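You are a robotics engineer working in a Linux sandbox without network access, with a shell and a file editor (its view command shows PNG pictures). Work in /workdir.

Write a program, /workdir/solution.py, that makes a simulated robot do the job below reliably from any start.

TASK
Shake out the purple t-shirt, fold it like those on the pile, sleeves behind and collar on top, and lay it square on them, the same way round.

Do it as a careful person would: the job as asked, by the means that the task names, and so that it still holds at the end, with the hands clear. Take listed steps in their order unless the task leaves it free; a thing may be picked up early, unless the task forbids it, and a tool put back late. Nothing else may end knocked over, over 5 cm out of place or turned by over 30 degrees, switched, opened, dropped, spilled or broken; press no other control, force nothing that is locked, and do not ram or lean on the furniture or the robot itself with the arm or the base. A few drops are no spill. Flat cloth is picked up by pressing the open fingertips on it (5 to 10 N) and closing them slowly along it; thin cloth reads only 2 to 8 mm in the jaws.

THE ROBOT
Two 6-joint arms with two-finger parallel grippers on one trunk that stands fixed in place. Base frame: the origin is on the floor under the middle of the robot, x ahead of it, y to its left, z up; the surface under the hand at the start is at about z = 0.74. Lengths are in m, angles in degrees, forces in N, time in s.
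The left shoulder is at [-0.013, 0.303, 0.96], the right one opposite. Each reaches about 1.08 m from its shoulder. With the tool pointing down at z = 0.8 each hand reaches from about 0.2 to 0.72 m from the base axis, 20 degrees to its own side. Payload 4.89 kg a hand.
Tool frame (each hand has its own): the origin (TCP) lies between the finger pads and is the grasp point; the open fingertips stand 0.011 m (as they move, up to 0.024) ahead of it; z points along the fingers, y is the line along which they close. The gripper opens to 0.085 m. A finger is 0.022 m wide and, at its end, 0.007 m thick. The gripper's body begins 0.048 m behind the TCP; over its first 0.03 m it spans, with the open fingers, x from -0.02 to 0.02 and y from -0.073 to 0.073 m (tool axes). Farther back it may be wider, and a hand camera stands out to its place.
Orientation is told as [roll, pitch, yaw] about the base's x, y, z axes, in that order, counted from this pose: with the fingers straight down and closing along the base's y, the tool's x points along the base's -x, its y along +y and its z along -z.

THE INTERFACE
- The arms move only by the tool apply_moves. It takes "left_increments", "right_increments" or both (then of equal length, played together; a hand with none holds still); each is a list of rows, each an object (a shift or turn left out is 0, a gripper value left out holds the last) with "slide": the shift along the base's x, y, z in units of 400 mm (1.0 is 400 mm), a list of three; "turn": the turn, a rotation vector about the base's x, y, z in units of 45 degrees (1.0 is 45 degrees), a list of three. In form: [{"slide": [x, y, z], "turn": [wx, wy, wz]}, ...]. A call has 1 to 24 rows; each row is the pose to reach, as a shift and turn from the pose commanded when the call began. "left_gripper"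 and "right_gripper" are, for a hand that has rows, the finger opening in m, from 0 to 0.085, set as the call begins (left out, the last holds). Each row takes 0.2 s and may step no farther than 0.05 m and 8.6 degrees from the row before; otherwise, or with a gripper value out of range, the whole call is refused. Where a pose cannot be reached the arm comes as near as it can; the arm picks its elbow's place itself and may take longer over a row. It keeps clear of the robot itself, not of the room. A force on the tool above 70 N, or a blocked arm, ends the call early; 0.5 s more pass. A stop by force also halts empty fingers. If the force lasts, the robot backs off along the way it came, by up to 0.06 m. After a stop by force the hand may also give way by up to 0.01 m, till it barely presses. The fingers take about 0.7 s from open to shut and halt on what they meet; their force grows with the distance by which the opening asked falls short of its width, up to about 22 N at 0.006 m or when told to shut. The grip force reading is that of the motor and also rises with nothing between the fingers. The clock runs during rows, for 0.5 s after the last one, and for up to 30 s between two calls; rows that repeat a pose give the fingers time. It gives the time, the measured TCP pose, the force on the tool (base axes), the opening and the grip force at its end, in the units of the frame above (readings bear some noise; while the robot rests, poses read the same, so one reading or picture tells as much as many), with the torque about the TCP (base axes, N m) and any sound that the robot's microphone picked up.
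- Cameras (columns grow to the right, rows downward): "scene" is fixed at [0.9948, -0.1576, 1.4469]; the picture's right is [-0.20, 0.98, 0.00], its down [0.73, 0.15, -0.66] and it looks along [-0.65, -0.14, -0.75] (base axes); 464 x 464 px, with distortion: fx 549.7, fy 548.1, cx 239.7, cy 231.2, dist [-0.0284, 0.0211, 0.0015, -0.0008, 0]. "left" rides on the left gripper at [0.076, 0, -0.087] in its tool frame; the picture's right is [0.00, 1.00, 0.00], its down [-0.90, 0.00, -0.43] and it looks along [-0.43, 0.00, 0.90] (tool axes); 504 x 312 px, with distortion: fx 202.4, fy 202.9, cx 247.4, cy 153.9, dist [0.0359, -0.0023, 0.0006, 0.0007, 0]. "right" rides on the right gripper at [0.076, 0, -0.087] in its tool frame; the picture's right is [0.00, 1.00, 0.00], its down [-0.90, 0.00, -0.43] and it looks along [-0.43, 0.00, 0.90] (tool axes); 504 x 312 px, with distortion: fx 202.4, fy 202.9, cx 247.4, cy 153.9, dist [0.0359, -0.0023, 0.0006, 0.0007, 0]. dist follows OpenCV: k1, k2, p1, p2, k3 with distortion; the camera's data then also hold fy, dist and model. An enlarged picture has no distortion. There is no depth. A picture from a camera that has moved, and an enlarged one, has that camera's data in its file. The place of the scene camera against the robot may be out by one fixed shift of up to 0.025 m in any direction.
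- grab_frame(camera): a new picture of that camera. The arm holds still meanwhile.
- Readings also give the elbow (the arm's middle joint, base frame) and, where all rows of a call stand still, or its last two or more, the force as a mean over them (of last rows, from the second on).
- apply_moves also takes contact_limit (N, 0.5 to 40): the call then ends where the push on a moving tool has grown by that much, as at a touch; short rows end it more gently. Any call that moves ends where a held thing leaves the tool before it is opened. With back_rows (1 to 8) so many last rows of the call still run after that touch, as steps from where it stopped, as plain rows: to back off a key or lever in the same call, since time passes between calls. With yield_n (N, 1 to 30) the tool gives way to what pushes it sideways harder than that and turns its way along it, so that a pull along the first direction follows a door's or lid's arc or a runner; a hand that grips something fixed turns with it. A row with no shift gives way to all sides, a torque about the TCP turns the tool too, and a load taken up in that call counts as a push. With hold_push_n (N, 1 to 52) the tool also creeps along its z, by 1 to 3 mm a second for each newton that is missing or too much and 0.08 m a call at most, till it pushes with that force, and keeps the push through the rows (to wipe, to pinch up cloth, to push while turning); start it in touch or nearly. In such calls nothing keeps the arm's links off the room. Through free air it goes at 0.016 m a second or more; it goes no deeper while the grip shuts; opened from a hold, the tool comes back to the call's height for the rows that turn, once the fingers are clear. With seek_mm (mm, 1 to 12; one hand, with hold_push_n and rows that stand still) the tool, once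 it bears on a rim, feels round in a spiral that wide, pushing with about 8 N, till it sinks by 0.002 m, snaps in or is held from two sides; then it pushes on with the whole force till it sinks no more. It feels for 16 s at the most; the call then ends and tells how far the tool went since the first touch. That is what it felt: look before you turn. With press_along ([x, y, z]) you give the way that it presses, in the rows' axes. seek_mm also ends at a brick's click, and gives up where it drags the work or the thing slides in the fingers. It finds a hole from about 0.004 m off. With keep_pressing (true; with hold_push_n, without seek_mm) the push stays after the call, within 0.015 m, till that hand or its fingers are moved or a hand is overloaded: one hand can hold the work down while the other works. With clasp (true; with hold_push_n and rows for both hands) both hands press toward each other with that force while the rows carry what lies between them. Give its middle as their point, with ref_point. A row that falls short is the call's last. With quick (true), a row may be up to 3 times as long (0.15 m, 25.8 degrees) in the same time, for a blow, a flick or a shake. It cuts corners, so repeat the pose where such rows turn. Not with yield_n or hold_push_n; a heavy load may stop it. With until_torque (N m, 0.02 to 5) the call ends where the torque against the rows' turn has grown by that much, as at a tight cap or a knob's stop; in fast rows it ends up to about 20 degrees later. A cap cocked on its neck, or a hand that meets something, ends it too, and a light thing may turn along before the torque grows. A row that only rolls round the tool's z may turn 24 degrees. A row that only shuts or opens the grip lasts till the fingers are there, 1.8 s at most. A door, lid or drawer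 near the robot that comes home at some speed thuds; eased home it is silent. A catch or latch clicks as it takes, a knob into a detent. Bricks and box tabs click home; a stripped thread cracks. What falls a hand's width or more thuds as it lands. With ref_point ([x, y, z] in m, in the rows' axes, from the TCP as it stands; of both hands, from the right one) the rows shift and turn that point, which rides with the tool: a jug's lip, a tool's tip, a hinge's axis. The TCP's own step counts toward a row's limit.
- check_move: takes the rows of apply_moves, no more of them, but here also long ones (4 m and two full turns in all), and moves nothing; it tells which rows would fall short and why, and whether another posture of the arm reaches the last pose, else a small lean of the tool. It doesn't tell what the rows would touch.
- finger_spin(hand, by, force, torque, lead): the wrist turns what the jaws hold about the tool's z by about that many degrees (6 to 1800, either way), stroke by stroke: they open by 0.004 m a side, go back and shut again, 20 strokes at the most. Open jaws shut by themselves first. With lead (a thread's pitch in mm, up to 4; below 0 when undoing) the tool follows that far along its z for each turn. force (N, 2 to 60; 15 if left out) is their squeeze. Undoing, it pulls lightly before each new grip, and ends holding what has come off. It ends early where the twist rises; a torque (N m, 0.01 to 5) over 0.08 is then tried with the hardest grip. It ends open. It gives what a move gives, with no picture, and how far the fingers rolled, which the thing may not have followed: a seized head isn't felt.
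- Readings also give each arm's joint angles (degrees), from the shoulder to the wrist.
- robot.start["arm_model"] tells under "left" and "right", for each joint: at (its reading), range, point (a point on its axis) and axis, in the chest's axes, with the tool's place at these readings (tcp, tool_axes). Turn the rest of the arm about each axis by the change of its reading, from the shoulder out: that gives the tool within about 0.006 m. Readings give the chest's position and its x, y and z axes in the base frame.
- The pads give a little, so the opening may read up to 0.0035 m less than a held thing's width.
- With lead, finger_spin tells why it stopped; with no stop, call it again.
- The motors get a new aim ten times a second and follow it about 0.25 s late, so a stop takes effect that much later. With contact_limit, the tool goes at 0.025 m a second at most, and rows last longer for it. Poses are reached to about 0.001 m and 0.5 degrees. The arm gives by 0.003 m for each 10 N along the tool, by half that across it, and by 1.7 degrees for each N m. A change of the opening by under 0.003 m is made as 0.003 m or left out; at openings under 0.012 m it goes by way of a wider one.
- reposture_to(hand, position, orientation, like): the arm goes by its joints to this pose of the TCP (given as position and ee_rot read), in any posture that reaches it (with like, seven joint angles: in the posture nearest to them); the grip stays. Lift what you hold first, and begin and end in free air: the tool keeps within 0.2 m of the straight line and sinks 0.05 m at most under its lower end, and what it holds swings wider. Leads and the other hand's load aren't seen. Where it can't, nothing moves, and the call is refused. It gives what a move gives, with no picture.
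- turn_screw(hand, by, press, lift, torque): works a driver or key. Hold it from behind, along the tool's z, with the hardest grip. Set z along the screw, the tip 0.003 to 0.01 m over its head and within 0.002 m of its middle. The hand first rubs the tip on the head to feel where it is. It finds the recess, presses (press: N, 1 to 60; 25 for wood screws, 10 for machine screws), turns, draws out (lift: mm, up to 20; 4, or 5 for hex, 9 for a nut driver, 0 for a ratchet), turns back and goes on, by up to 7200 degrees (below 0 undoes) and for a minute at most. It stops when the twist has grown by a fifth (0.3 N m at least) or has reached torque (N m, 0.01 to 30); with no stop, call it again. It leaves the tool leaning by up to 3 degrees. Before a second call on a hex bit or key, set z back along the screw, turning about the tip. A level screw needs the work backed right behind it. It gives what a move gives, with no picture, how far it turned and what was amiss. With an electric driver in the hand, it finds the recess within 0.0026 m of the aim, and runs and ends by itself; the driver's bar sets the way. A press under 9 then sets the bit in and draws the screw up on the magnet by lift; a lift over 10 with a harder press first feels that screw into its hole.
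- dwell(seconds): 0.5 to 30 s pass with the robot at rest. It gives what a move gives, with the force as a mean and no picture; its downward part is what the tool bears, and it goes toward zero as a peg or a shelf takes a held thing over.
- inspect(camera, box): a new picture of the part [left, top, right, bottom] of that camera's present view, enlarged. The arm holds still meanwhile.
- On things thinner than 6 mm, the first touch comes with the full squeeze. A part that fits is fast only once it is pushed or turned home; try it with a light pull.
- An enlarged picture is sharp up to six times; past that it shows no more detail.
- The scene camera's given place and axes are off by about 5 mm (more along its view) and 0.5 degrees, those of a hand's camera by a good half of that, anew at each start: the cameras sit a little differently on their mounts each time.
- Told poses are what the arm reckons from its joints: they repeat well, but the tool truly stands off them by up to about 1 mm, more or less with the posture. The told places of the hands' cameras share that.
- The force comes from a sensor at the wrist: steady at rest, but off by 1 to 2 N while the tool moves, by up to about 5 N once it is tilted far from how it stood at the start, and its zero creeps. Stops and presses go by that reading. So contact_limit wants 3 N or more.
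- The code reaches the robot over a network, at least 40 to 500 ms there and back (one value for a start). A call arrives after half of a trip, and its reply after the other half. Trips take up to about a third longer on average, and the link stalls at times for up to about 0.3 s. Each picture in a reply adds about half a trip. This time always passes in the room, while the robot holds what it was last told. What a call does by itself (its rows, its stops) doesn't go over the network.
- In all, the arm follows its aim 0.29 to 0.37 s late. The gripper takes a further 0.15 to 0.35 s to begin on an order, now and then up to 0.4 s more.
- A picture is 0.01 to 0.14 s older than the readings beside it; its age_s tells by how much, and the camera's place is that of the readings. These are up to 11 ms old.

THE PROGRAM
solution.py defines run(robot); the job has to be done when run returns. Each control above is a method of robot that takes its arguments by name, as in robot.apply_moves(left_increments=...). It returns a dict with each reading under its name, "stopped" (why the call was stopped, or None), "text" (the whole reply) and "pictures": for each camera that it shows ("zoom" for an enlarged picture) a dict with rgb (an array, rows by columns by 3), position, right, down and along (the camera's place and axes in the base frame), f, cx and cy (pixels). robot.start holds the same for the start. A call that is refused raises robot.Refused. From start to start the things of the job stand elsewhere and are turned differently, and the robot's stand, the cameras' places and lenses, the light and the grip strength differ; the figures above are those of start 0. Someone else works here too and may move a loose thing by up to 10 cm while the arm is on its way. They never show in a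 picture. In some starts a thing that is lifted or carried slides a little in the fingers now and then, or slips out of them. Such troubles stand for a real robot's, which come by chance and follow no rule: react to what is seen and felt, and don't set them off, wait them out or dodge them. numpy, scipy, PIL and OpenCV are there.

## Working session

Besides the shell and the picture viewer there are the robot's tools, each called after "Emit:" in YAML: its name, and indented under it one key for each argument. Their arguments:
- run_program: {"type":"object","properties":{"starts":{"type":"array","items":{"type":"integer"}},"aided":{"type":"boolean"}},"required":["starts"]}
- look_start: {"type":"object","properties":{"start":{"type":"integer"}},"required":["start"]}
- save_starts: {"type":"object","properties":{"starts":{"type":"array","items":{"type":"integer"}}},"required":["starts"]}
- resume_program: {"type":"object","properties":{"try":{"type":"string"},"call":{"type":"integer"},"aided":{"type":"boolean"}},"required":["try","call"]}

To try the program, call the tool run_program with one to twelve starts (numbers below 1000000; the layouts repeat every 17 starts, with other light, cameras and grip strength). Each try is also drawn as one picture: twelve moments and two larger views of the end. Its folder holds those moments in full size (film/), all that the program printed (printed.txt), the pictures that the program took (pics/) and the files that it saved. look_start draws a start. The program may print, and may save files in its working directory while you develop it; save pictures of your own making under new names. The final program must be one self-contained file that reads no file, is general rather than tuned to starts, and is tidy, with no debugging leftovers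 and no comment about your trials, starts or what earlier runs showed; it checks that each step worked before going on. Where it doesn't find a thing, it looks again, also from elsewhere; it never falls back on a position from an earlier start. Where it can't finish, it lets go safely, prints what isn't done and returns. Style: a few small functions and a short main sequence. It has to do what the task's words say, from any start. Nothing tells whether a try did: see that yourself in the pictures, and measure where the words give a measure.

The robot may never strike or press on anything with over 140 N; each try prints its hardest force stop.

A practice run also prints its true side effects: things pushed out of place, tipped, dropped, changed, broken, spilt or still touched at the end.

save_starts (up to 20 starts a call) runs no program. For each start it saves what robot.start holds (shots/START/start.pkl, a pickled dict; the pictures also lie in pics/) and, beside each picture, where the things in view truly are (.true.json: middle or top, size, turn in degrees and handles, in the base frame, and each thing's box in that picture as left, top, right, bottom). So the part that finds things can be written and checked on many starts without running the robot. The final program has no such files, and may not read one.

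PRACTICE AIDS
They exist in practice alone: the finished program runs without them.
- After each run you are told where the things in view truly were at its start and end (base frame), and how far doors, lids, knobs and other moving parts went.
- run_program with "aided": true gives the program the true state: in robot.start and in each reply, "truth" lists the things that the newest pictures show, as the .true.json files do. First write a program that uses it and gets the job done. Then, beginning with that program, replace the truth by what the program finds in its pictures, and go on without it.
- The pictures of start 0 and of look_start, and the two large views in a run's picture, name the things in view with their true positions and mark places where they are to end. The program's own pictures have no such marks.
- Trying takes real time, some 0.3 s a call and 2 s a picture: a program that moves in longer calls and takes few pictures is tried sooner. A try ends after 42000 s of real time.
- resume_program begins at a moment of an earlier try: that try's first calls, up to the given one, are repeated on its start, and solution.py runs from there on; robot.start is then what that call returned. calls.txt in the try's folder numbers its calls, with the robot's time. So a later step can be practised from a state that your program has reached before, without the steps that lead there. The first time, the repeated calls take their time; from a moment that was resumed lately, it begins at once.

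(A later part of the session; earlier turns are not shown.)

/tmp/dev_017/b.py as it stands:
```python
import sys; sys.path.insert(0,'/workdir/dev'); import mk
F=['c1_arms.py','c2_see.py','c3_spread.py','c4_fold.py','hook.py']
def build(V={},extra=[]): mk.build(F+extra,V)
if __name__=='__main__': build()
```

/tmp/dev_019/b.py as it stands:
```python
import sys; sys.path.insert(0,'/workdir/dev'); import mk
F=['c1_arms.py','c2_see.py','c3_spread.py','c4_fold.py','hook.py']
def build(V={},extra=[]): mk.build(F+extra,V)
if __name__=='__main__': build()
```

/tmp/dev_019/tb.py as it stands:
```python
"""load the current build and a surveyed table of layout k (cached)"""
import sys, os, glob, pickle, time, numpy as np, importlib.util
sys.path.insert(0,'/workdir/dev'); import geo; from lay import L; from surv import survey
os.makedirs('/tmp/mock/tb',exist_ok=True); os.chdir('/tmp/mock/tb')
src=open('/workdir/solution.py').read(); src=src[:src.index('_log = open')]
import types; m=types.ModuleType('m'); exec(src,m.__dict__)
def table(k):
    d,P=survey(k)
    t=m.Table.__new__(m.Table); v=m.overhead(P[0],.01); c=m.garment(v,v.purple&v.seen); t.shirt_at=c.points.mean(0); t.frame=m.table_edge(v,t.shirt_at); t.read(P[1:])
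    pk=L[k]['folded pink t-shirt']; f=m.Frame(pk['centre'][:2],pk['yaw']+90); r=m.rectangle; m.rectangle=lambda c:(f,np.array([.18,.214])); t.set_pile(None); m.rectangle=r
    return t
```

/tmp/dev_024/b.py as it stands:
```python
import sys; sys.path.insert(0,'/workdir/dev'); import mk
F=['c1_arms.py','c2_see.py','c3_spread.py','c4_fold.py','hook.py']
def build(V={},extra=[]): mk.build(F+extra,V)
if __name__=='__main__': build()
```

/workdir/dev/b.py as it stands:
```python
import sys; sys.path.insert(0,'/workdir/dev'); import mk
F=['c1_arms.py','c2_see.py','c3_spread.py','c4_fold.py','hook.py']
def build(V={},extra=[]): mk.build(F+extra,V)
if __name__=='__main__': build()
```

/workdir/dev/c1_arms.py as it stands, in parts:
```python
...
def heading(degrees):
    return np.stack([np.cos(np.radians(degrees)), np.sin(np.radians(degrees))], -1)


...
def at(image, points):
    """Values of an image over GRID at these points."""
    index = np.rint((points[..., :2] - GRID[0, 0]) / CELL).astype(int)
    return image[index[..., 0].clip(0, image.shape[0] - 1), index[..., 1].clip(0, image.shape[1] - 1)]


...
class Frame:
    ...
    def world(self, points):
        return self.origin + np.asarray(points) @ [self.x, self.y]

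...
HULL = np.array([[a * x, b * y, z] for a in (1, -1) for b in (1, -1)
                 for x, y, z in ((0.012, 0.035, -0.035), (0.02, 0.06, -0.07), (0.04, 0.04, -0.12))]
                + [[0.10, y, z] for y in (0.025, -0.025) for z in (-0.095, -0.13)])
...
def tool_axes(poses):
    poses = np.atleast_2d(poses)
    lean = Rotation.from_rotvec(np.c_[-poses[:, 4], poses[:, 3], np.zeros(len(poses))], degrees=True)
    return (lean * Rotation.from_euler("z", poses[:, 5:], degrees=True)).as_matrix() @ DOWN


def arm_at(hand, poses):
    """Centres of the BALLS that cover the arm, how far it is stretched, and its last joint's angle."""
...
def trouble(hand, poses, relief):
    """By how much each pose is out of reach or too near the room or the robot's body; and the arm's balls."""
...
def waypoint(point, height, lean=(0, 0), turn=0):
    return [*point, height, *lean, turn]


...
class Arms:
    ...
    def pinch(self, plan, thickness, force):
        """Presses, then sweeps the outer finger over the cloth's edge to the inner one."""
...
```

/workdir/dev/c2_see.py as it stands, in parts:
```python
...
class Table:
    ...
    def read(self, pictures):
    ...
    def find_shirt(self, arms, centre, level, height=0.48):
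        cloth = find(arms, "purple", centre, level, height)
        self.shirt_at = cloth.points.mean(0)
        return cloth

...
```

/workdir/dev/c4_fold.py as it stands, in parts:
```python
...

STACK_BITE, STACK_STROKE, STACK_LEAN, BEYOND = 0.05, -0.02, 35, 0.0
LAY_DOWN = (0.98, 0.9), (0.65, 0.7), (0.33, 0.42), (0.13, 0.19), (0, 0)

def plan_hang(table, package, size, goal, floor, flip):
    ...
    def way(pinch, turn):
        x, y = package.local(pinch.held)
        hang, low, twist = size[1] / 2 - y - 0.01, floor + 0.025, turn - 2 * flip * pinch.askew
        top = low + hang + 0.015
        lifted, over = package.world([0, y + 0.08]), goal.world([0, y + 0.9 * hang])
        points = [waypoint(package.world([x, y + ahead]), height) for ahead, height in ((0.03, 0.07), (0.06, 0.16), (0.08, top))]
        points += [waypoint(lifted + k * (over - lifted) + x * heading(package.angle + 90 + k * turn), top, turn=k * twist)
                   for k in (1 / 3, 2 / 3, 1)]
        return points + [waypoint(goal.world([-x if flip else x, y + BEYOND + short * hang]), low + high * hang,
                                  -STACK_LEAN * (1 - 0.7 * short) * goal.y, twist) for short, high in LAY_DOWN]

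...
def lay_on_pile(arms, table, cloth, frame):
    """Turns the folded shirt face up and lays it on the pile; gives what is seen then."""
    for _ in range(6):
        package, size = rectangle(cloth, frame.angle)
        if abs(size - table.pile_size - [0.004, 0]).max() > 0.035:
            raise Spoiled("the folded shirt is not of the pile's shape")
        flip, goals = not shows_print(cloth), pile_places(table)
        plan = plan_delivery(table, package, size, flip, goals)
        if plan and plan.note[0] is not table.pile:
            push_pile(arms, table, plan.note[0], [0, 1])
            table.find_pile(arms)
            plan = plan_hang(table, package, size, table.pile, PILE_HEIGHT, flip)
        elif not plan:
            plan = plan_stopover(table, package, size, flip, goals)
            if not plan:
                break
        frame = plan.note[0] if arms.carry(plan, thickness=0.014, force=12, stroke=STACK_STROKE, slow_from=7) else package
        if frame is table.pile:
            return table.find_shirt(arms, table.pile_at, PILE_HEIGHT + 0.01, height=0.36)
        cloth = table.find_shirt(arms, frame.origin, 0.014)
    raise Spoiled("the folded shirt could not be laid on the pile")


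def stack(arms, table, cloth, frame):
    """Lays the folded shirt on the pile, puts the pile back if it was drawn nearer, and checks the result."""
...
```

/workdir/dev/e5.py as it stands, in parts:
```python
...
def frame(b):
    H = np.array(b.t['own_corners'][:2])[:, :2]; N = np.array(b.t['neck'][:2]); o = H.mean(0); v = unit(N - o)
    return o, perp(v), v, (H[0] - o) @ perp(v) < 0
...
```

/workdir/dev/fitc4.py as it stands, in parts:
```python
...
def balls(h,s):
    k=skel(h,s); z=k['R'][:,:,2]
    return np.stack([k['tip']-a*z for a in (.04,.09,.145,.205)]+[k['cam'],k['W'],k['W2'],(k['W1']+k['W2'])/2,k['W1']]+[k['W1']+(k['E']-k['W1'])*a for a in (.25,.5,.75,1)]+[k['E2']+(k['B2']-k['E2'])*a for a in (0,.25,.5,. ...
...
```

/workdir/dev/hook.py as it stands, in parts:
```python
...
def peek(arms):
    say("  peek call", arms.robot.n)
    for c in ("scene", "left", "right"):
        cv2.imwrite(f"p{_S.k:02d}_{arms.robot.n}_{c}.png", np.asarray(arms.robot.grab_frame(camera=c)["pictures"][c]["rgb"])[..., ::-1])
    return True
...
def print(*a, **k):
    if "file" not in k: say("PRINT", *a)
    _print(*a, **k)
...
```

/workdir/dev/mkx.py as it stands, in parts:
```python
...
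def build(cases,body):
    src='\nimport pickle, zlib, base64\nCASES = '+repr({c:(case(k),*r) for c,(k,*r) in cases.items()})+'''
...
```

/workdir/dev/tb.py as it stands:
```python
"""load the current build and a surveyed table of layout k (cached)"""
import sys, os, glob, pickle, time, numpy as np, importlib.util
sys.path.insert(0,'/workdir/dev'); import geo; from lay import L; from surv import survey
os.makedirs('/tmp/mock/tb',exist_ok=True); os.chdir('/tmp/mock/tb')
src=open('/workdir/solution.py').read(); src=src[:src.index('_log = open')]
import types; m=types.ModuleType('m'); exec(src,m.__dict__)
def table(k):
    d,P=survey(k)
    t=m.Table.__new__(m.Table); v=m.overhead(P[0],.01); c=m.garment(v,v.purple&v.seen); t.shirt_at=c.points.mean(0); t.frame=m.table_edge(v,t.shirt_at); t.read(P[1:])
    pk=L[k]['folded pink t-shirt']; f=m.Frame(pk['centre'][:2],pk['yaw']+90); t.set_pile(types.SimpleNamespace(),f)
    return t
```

View /workdir/v/a.png

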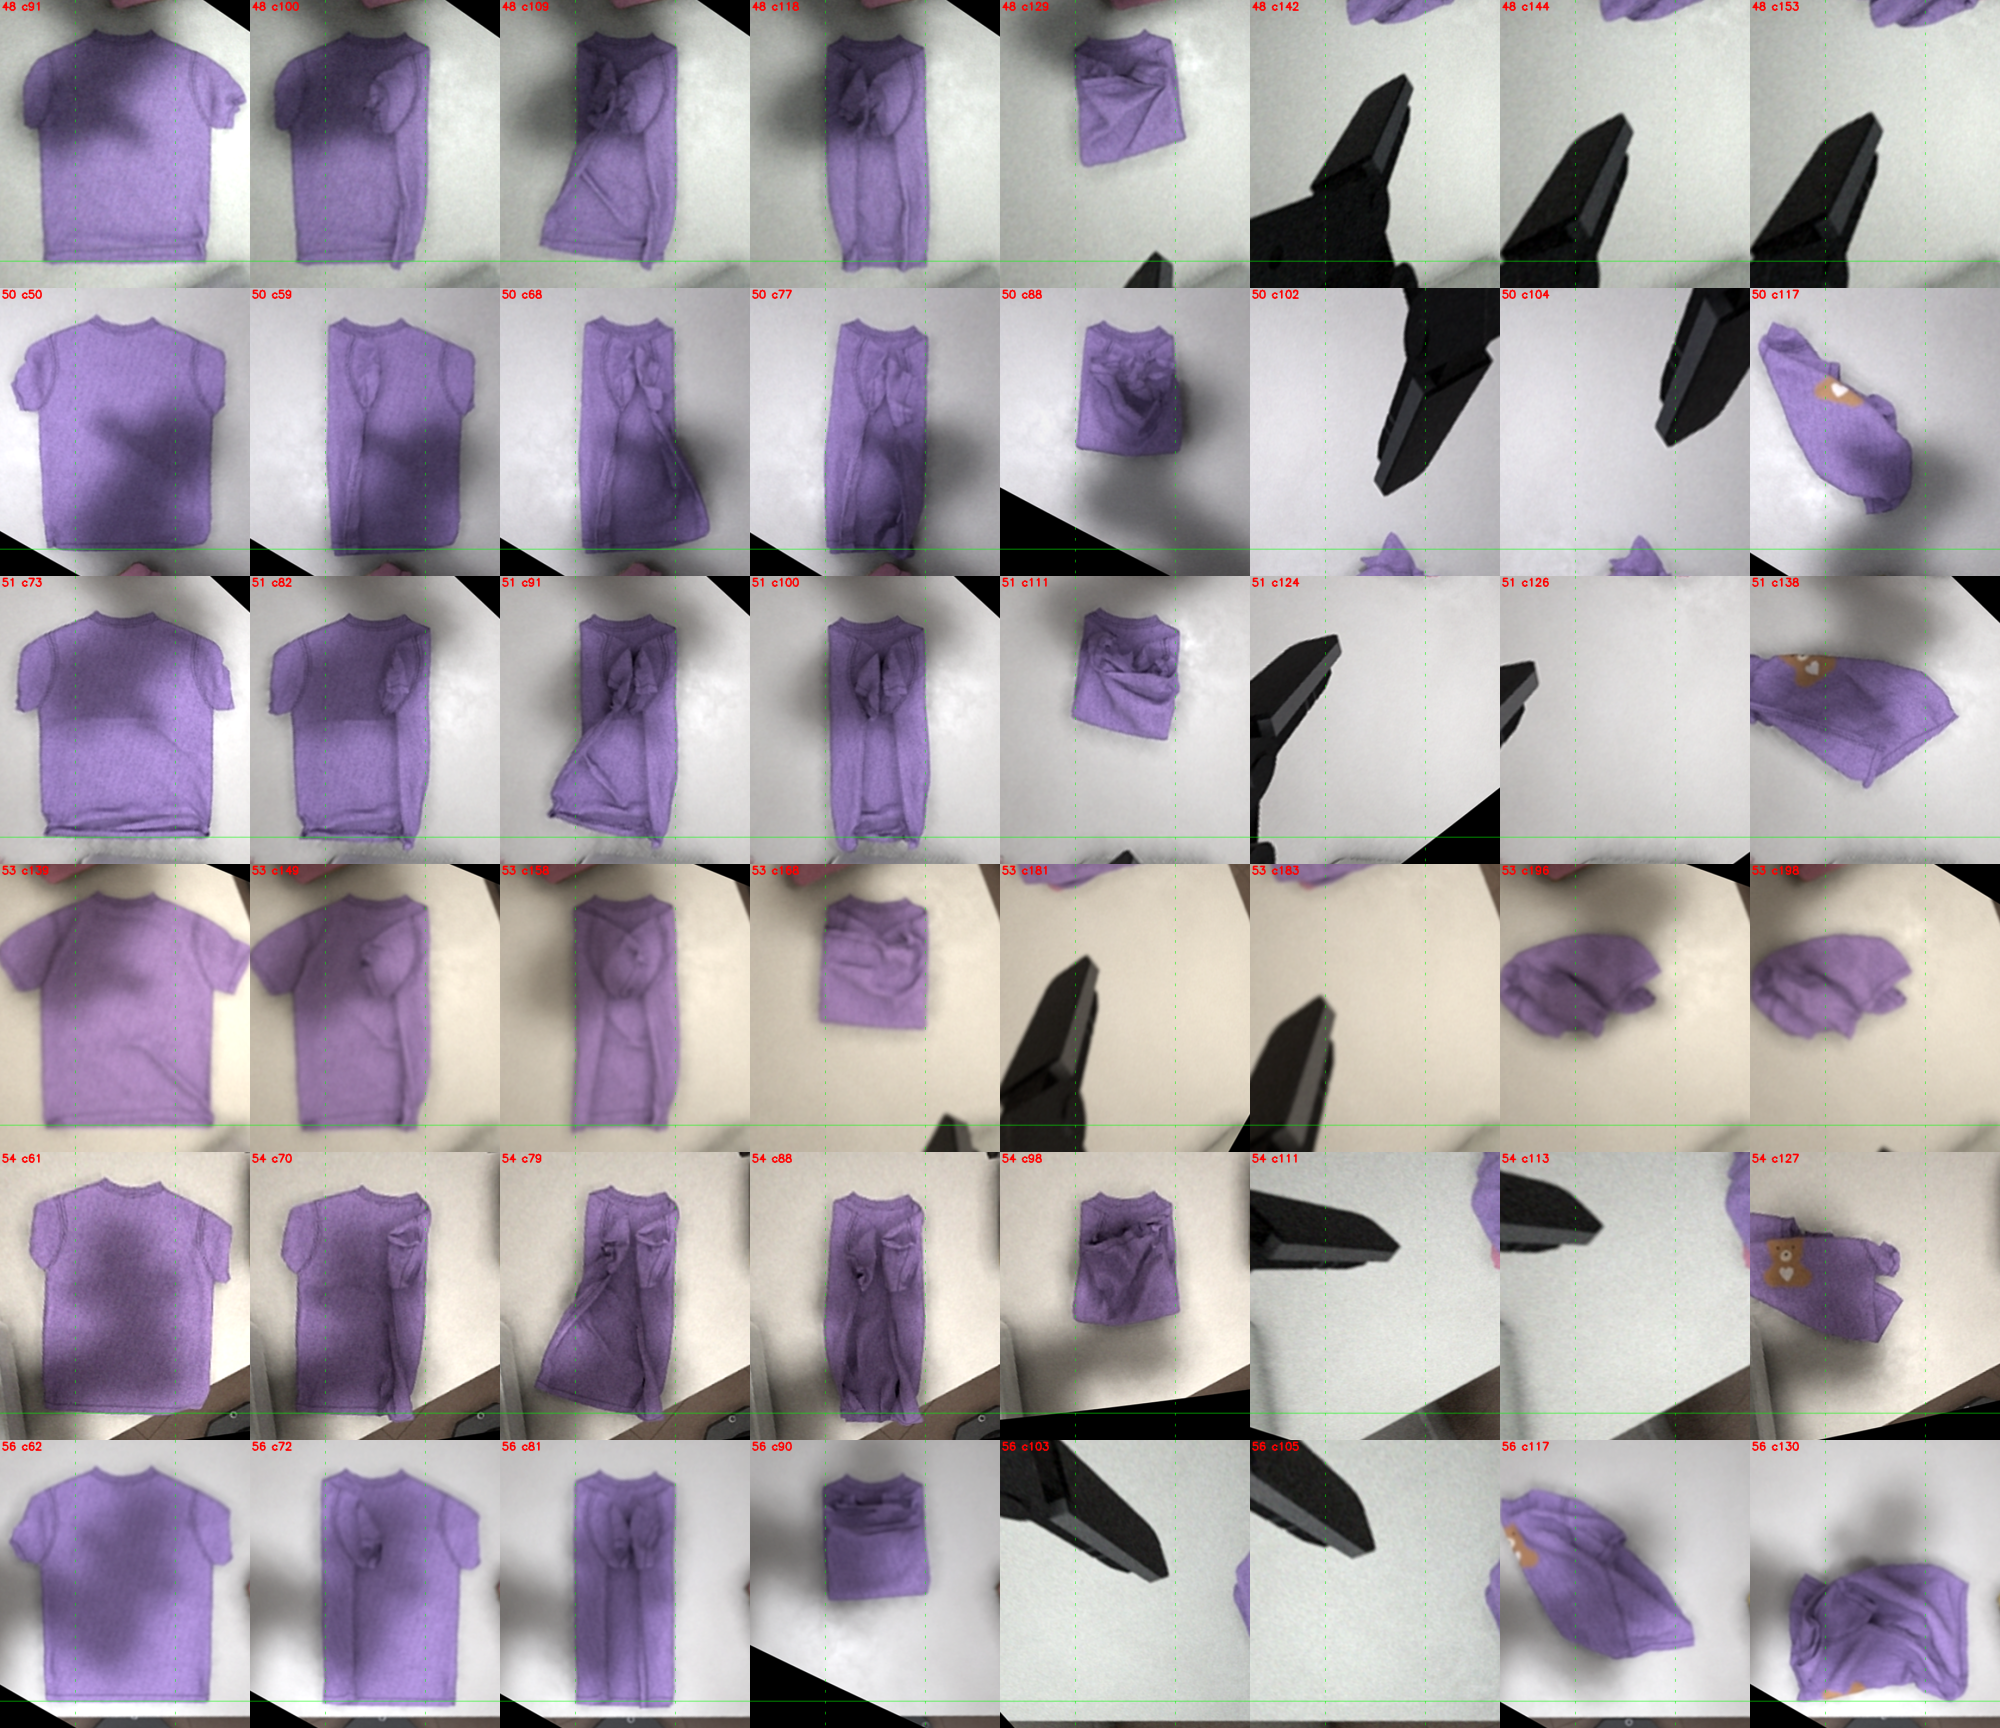

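```bash
cd /workdir; for s in 48 50 51 53 54 59 60 62 64 108; do echo "== $s"; sed "s/{'centre.*//" runs/029_start$s/log.txt | awk '/fold_in_half/{f=1} /see pink/{if(f)exit} f' | grep -v "route" | cut -c8-220; done
```

```text
== 48
fold_in_half call 118
  strip [0.889, -0.255] -140.9 [[-0.078, 0.076], [-0.085, 0.092], [-0.089, 0.097], [-0.09, 0.093], [-0.094, 0.089]]
  plan [[0.919, -0.306], [0.845, -0.215]] (463, []) cpu 0.9
      right closing -141 askew 0 from [0.919, -0.306, 0.0, 0.0, 0.0, 129.095] to [0.662, -0.515, 0.034, -23.283, -18.918, 129.095] leans [0, 8, 8, 15, 22, 30, 30]
      left closing -101 askew 40 from [0.845, -0.215, 0.0, -44.187, 8.513, -190.905] to [0.588, -0.435, 0.034, -28.039, 13.04, -190.905] leans [45, 27, 27, 27, 31, 31, 31]
  pinch True ('right', 0.0049, [-0.013, -0.011, 0.008], [1.3, 1.6, 7.9]) ('left', 0.004, [-0.003, -0.014, 0.012], [-0.3, 3.6, 8.1])
  release ('right', 0.004, [-0.001, 0.0, -0.004]) ('left', 0.004, [-0.0, 0.0, -0.006])
  see purple 12 call 129 [0.645, -0.451] area 0.0389 emblem 0 whole True 
== 50
fold_in_half call 77
  strip [0.559, -0.431] 38.2 [[-0.081, 0.08], [-0.093, 0.087], [-0.092, 0.091], [-0.086, 0.085], [-0.083, 0.082]]
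  plan [[0.527, -0.378], [0.601, -0.476]] (119, []) cpu 0.5
      left closing 38 askew 0 from [0.527, -0.378, 0.0, -4.639, 5.893, -51.787] to [0.789, -0.171, 0.034, 8.4, 25.704, -51.787] leans [8, 11, 11, 17, 27, 27, 27]
      right closing 58 askew 20 from [0.601, -0.476, 0.0, 19.125, -11.852, 148.213] to [0.866, -0.261, 0.034, 14.277, 8.799, 108.213] leans [22, 15, 15, 17, 17, 17, 17]
  pinch True ('left', 0.0032, [0.014, 0.009, 0.007], [-1.4, -1.5, 6.7]) ('right', 0.0032, [0.009, 0.013, 0.007], [-0.8, -0.7, 8.7])
  release ('left', 0.0032, [0.0, 0.001, -0.005]) ('right', 0.0027, [-0.0, 0.001, -0.004])
  see purple 9 call 88 [0.789, -0.249] area 0.0399 emblem 0 whole True 
== 51
fold_in_half call 100
  strip [0.899, -0.226] -134.2 [[-0.08, 0.082], [-0.093, 0.088], [-0.092, 0.088], [-0.087, 0.088], [-0.088, 0.087]]
  plan [[0.945, -0.27], [0.853, -0.186]] (504, []) cpu 0.8
      right closing -199 askew -65 from [0.945, -0.27, 0.0, -7.389, -21.252, 70.828] to [0.699, -0.513, 0.034, -14.473, -18.789, 70.828] leans [22, 15, 17, 17, 17, 24, 24]
      left closing -94 askew 40 from [0.853, -0.186, 0.0, -44.881, 3.274, -184.172] to [0.628, -0.429, 0.034, -28.829, 17.143, -184.172] leans [45, 31, 27, 27, 27, 27, 34]
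  pinch True ('right', 0.0034, [-0.006, 0.002, 0.009], [2.6, -0.2, 7.5]) ('left', 0.0019, [-0.001, -0.013, 0.015], [1.0, 2.3, 8.6])
  release ('right', 0.0034, [-0.001, 0.001, -0.005]) ('left', 0.0019, [-0.001, -0.0, -0.006])
  see purple 11 call 111 [0.681, -0.448] area 0.037 emblem 0 whole True 
== 53
fold_in_half call 158
  strip [0.888, -0.31] -156.4 [[-0.079, 0.094], [-0.099, 0.09], [-0.098, 0.089], [-0.093, 0.092], [-0.091, 0.093]]
  plan [[0.912, -0.382], [0.855, -0.258]] (99, []) cpu 0.6
      right closing -156 askew 0 from [0.912, -0.382, 0.0, 0.0, 0.0, 113.563] to [0.608, -0.514, 0.034, -20.624, -8.995, 113.563] leans [0, 8, 8, 15, 22, 22, 22]
      left closing -136 askew 20 from [0.855, -0.258, 0.0, -25.843, 27.173, -46.437] to [0.556, -0.394, 0.034, -20.941, 11.135, -86.437] leans [38, 31, 31, 24, 24, 24, 24]
  pinch True ('right', 0.0068, [-0.015, -0.007, 0.005], [1.6, 0.9, 7.4]) ('left', 0.0048, [-0.011, -0.011, 0.015], [1.9, 1.4, 7.8])
  release ('right', 0.004, [-0.002, -0.0, -0.005]) ('left', 0.0044, [-0.001, -0.0, -0.006])
  see purple 15 call 168 [0.614, -0.429] area 0.0425 emblem 0 whole True 
== 54
fold_in_half call 88
  strip [0.511, 0.286] -26.9 [[-0.075, 0.072], [-0.079, 0.089], [-0.086, 0.097], [-0.085, 0.087], [-0.087, 0.081]]
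  plan [[0.548, 0.326], [0.49, 0.231]] (42, []) cpu 0.5
      left closing -27 askew 0 from [0.548, 0.326, 0.0, 3.392, 6.689, -116.887] to [0.825, 0.186, 0.034, 13.378, -6.784, -116.887] leans [7, 11, 11, 17, 17, 15, 15]
      right closing -27 askew 0 from [0.49, 0.231, 0.0, -6.784, -13.378, 63.113] to [0.782, 0.083, 0.034, 13.284, -23.554, 63.113] leans [15, 11, 17, 24, 24, 27, 27]
  pinch True ('left', 0.0035, [0.016, -0.008, 0.007], [-1.5, 1.4, 7.6]) ('right', 0.004, [0.011, -0.006, 0.007], [-12.8, 2.5, 9.9])
  release ('left', 0.0035, [0.0, -0.001, -0.003]) ('right', 0.0035, [0.005, -0.003, -0.005])
  see purple 10 call 98 [0.773, 0.153] area 0.0396 emblem 0 whole True 
== 59
fold_in_half call 101
  strip [0.908, -0.245] -142.0 [[-0.074, 0.082], [-0.088, 0.093], [-0.09, 0.096], [-0.092, 0.094], [-0.096, 0.091]]
  plan [[0.949, -0.293], [0.867, -0.206]] None cpu 0.3
  plan [[0.954, -0.299], [0.862, -0.2]] None cpu 0.0
  see purple 11 call 103 [0.742, -0.376] area 0.073 emblem 0 whole True 
  strip [0.906, -0.247] -142.2 [[-0.075, 0.08], [-0.087, 0.091], [-0.089, 0.095], [-0.092, 0.094], [-0.095, 0.09]]
  plan [[0.941, -0.298], [0.859, -0.212]] (467, []) cpu 0.5
      right closing -142 askew 0 from [0.941, -0.298, 0.0, 0.0, 0.0, 127.804] to [0.683, -0.498, 0.034, -17.777, -13.792, 127.804] leans [0, 8, 8, 15, 22, 22, 22]
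      left closing -102 askew 40 from [0.859, -0.212, 0.0, -43.984, 9.506, -192.196] to [0.62, -0.408, 0.034, -27.739, 13.668, -192.196] leans [45, 34, 34, 31, 31, 31, 31]
  pinch True ('right', 0.006, [-0.014, -0.01, 0.006], [2.0, 1.8, 7.4]) ('left', 0.0039, [-0.002, -0.013, 0.013], [1.0, 1.5, 7.8])
  release ('right', 0.0048, [-0.001, -0.0, -0.005]) ('left', 0.0037, [-0.001, -0.0, -0.005])
  see purple 12 call 115 [0.674, -0.429] area 0.0413 emblem 0 whole True 
== 60
fold_in_half call 68
  strip [0.897, -0.215] -134.5 [[-0.101, 0.103], [-0.097, 0.095], [-0.085, 0.09], [-0.089, 0.095], [-0.104, 0.091]]
  plan [[0.947, -0.286], [0.831, -0.164]] (110, []) cpu 0.6
      right closing -135 askew 0 from [0.947, -0.286, 0.0, 0.0, 0.0, 135.486] to [0.731, -0.506, 0.034, -15.774, -16.044, 135.486] leans [0, 7, 7, 15, 22, 22, 22]
      left closing -95 askew 40 from [0.831, -0.164, 0.0, -37.384, 2.951, -4.514] to [0.608, -0.403, 0.034, -37.384, 2.951, -84.514] leans [38, 22, 17, 24, 30, 30, 38]
  pinch True ('right', 0.0032, [-0.012, -0.012, 0.007], [1.4, 2.5, 8.0]) ('left', 0.0024, [-0.001, -0.013, 0.009], [2.1, 3.0, 8.9])
  release ('right', 0.0028, [-0.001, -0.001, -0.005]) ('left', 0.002, [-0.0, -0.0, -0.005])
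  see purple 8 call 78 [0.692, -0.418] area 0.0439 emblem 0 whole True 
== 62
fold_in_half call 102
  strip [0.91, -0.225] -143.9 [[-0.081, 0.081], [-0.084, 0.085], [-0.092, 0.088], [-0.089, 0.089], [-0.089, 0.088]]
  plan [[0.946, -0.277], [0.864, -0.181]] (212, []) cpu 0.7
      right closing -144 askew 0 from [0.946, -0.277, 0.0, 4.414, -6.064, 126.053] to [0.665, -0.482, 0.034, -18.191, -13.242, 126.053] leans [8, 7, 7, 15, 22, 22, 22]
      left closing -79 askew 65 from [0.864, -0.181, 0.0, -36.804, -7.189, 11.053] to [0.591, -0.388, 0.034, -17.597, 11.846, -118.947] leans [38, 27, 21, 21, 21, 21, 21]
  pinch True ('right', 0.0028, [-0.014, -0.011, 0.005], [1.8, 1.3, 7.6]) ('left', 0.0045, [-0.002, -0.005, 0.011], [2.1, -0.8, 7.8])
  release ('right', 0.0028, [-0.0, 0.0, 0.001]) ('left', 0.0036, [-0.001, 0.0, -0.0])
  see purple 11 call 113 [0.669, -0.401] area 0.0422 emblem 0 whole True 
== 64
fold_in_half call 104
  strip [0.884, -0.189] -134.2 [[-0.092, 0.089], [-0.095, 0.104], [-0.097, 0.108], [-0.1, 0.106], [-0.108, 0.099]]
  plan [[0.921, -0.25], [0.826, -0.145]] (274, []) cpu 0.8
      right closing -154 askew -20 from [0.921, -0.25, 0.0, 3.262, -6.753, -64.218] to [0.693, -0.477, 0.034, -16.998, -16.54, -24.218] leans [7, 11, 11, 17, 24, 24, 24]
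      left closing -69 askew 65 from [0.826, -0.145, 0.0, -35.06, -13.306, 20.782] to [0.585, -0.402, 0.034, -52.717, 12.081, -109.218] leans [38, 44, 44, 48, 48, 48, 54]
  pinch True ('right', 0.006, [-0.014, -0.008, 0.007], [1.3, 1.3, 7.4]) ('left', 0.0044, [0.003, -0.007, 0.011], [0.7, 0.3, 8.4])
  release ('right', 0.0056, [0.0, 0.0, 0.0]) ('left', 0.004, [0.0, -0.0, 0.0])
  see purple 11 call 116 [0.676, -0.406] area 0.0457 emblem 0 whole True 
== 108
fold_in_half call 87
  strip [0.586, -0.512] 53.4 [[-0.089, 0.089], [-0.093, 0.093], [-0.09, 0.094], [-0.088, 0.09], [-0.088, 0.086]]
  plan [[0.534, -0.462], [0.65, -0.544]] (89, []) cpu 0.5
      left closing 33 askew -20 from [0.534, -0.462, 0.0, -12.397, 18.777, -56.567] to [0.747, -0.185, 0.034, 10.513, 24.915, -16.567] leans [22, 24, 17, 21, 27, 27, 27]
      right closing 53 askew 0 from [0.65, -0.544, 0.0, 6.024, -4.468, 143.433] to [0.853, -0.27, 0.034, 14.96, 7.579, 143.433] leans [8, 8, 8, 11, 17, 17, 17]
  pinch True ('left', 0.0019, [0.013, 0.008, 0.008], [-0.7, -1.1, 7.8]) ('right', 0.0026, [0.011, 0.014, 0.004], [-1.8, -1.1, 7.7])
  release ('left', 0.0019, [0.0, 0.001, -0.005]) ('right', 0.0026, [-0.001, 0.0, -0.004])
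  see purple 10 call 98 [0.762, -0.272] area 0.0408 emblem 0 whole True 
```

```bash
cd /workdir; python3 dev/b.py; cat > dev/t_why4.py <<'E'
from tb import *
def parts(hand,poses,relief):
    poses=np.atleast_2d(poses); balls,span,roll=m.arm_at(hand,poses); hull=poses[:,None,:3]+m.HULL@m.tool_axes(poses).swapaxes(1,2); A=m.above
    return dict(span=A(span,.8)[0],roll=A(abs(roll),166)[0]/500,hull=A(m.at(relief,hull)+.012,hull[...,2]).max(1)[0],wrist=A(m.at(relief,balls[:,5:11])+.08,balls[:,5:11,2]).max(1)[0])
for s,spot,ang in ((48,[.845,-.215],-141),(51,[.853,-.186],-134),(59,[.867,-.206],-142),(60,[.831,-.164],-134.5),(62,[.864,-.181],-144),(64,[.826,-.145],-134)):
    t=table(s%17); print(s)
    for askew in (0,20,40):
      for yaw in (ang+askew-90,ang+askew+90):
        R=[]
        for lean in np.arange(20,70,2.5):
            p=np.array(m.waypoint(spot,0,lean*m.heading(ang+askew-90),yaw)); R.append((m.trouble('left',p[None],t.relief)[0][0],lean,{k:round(v,3) for k,v in parts('left',p,t.relief).items() if v>0}))
        r=min(R,key=lambda r:r[0]); print('    ',askew,yaw,round(r[0],3),r[1:])
E
cd dev; python3 t_why4.py | sed 's/np.float64//g'
```

```text
[]
48
     0 -231 0.085 ((20.0), {'span': (0.017), 'roll': (0.069)})
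     0 -51 0.058 ((25.0), {'hull': (0.058)})
     20 -211 0.027 ((25.0), {'roll': (0.027)})
     20 -31 0.0 ((25.0), {})
     40 -191 0.0 ((30.0), {})
     40 -11 0.0 ((30.0), {})
51
     0 -224 0.132 ((22.5), {'roll': (0.058), 'hull': (0.074)})
     0 -44 0.074 ((22.5), {'hull': (0.074)})
     20 -204 0.091 ((22.5), {'roll': (0.016), 'hull': (0.074)})
     20 -24 0.074 ((22.5), {'hull': (0.074)})
     40 -184 0.0 ((50.0), {})
     40 -4 0.028 ((50.0), {'hull': (0.028)})
59
     0 -232 0.24 ((30.0), {'roll': (0.072), 'hull': (0.078)})
     0 -52 0.168 ((30.0), {'hull': (0.078)})
     20 -212 0.199 ((30.0), {'roll': (0.031), 'hull': (0.078)})
     20 -32 0.168 ((30.0), {'hull': (0.078)})
     40 -192 0.17 ((32.5), {'span': (0.001), 'hull': (0.079)})
     40 -12 0.17 ((32.5), {'span': (0.001), 'hull': (0.079)})
60
     0 -224.5 0.133 ((20.0), {'roll': (0.06), 'hull': (0.073)})
     0 -44.5 0.073 ((20.0), {'hull': (0.073)})
     20 -204.5 0.074 ((62.5), {'roll': (0.022), 'hull': (0.052)})
     20 -24.5 0.057 ((62.5), {'hull': (0.057)})
     40 -184.5 0.0 ((37.5), {})
     40 -4.5 0.0 ((37.5), {})
62
     0 -234 0.126 ((25.0), {'roll': (0.079), 'hull': (0.047)})
     0 -54 0.049 ((27.5), {'hull': (0.049)})
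     20 -214 0.083 ((22.5), {'span': (0.0), 'roll': (0.038), 'hull': (0.045)})
     20 -34 0.045 ((22.5), {'span': (0.0), 'hull': (0.045)})
     40 -194 0.0 ((32.5), {})
     40 -14 0.0 ((32.5), {})
64
     0 -224 0.224 ((20.0), {'roll': (0.061), 'hull': (0.073)})
     0 -44 0.163 ((20.0), {'hull': (0.073)})
     20 -204 0.182 ((20.0), {'roll': (0.019), 'hull': (0.073)})
     20 -24 0.163 ((20.0), {'hull': (0.073)})
     40 -184 0.163 ((20.0), {'hull': (0.073)})
     40 -4 0.163 ((20.0), {'hull': (0.073)})
```

```bash
cd /workdir; python3 - <<'E'
s=open('dev/c4_fold.py').read()
s=s.replace('''STACK_BITE, STACK_STROKE, STACK_LEAN, BEYOND = 0.05, -0.02, 35, 0.0
LAY_DOWN = (0.98, 0.9), (0.65, 0.7), (0.33, 0.42), (0.13, 0.19), (0, 0)''','''STACK_BITE, STACK_STROKE, STACK_LEAN, BEYOND = 0.05, -0.02, 35, -0.004
LAY_DOWN = (1.14, 1.04), (1.0, 0.9), (0.68, 0.73), (0.33, 0.44), (0.13, 0.2), (0, 0)''')
s=s.replace('''        hang, low, twist = size[1] / 2 - y - 0.01, floor + 0.025, turn - 2 * flip * pinch.askew
        top = low + hang + 0.015
        lifted, over = package.world([0, y + 0.08]), goal.world([0, y + 0.9 * hang])
''','''        hang, low, twist = size[1] / 2 - y, floor + 0.025, turn - 2 * flip * pinch.askew
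        top = low + hang + 0.02
        lifted, over = package.world([0, y + 0.08]), goal.world([0, y + BEYOND + LAY_DOWN[0][0] * hang])
''')
s=s.replace("for k in (1 / 3, 2 / 3, 1)]\n        return points + [waypoint(goal","for k in (0.3, 0.6, 0.9)]\n        return points + [waypoint(goal").replace("slow_from=7)","slow_from=8)").replace("-STACK_LEAN * (1 - 0.7 * short)","-STACK_LEAN * (1 - 0.6 * short)")
open('dev/c4_fold.py','w').write(s)
E
cat > dev/x6.py <<'E'
import mkx
mkx.build({276.3:(0,[.681,-.449],-144,{}),240.1:(6,[.764,-.271],52,{}),249.4:(3,[.775,.151],-28,{}),224.2:(16,[.793,-.248],40,{})},'''
_go = Arms.go
def go(self, paths, **k):
    if k.get("step") == 0.02: peek(self); _go(self, {h: p[:2] for h, p in paths.items()}, **k); peek(self); k["wait"] = 0; paths = {h: p[2:] for h, p in paths.items()}
    return _go(self, paths, **k)
Arms.go = go
_S.tag = "half"; stack(arms, table, table.find_shirt(arms, frame.origin, 0.014), frame)
''')
E
cd dev; python3 x6.py; python3 t_hang.py 6 | tr -d "'"
```

```text
[]
6 pile [-0.41  0.19] goals [[0, 0], [0, -3], [6, 0], [6, -3], [6, -6], [12, 0], [12, -3], [12, -6]] 1.0
   1 package [0.08 0.3 ] 45 STOP (437, [(l, 0, 7, 33, 33), (r, 0, 22, 23, 22)]) (array([0.07, 0.15]), -75) (254, [(l, 0, 7, 45, 45), (r, 0, 30, 30, 21)]) (array([0., 0.]), []) 38.8 s
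   -1 package [-0.17  0.33] -145 (366, [(r, 0, 0, 16, 7), (l, 0, 37, 45, 43)]) (array([0., 0.]), []) 0.9 s
```

Emit:
resume_program:
  try: "029_start108"
  call: 97
  aided: true

```text
start 108: the program ran to its end; ended at 406 s after 103 calls; force stops 0; side effects: none; picture: runs/032_start108/film.png
truly, at the start (base frame, m): purple t-shirt middle [0.696, -0.25, 0.772], its own corners (two of the hem, then the upper outer ends) [[0.636, -0.199, 0.741], [0.693, -0.243, 0.741], [0.661, -0.354, 0.741], [0.711, -0.158, 0.741]], the middle of its top edge [0.739, -0.327, 0.745], 20% lying open; folded pink t-shirt middle [0.38, -0.522, 0.771], turned -121.0 degrees; folded yellow t-shirt middle [0.384, -0.524, 0.75], turned -122.0 degrees
truly, at the end (base frame, m): purple t-shirt middle [0.369, -0.523, 0.796], its own corners (two of the hem, then the upper outer ends) [[0.437, -0.521, 0.789], [0.369, -0.606, 0.786], [0.394, -0.591, 0.783], [0.415, -0.519, 0.783]], the middle of its top edge [0.482, -0.584, 0.764], 32% lying open; folded pink t-shirt middle [0.38, -0.522, 0.771], turned -121.0 degrees; folded yellow t-shirt middle [0.384, -0.524, 0.75], turned -122.0 degrees
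Not done: the shirt on the pile is of another size and ragged and not showing its front
```

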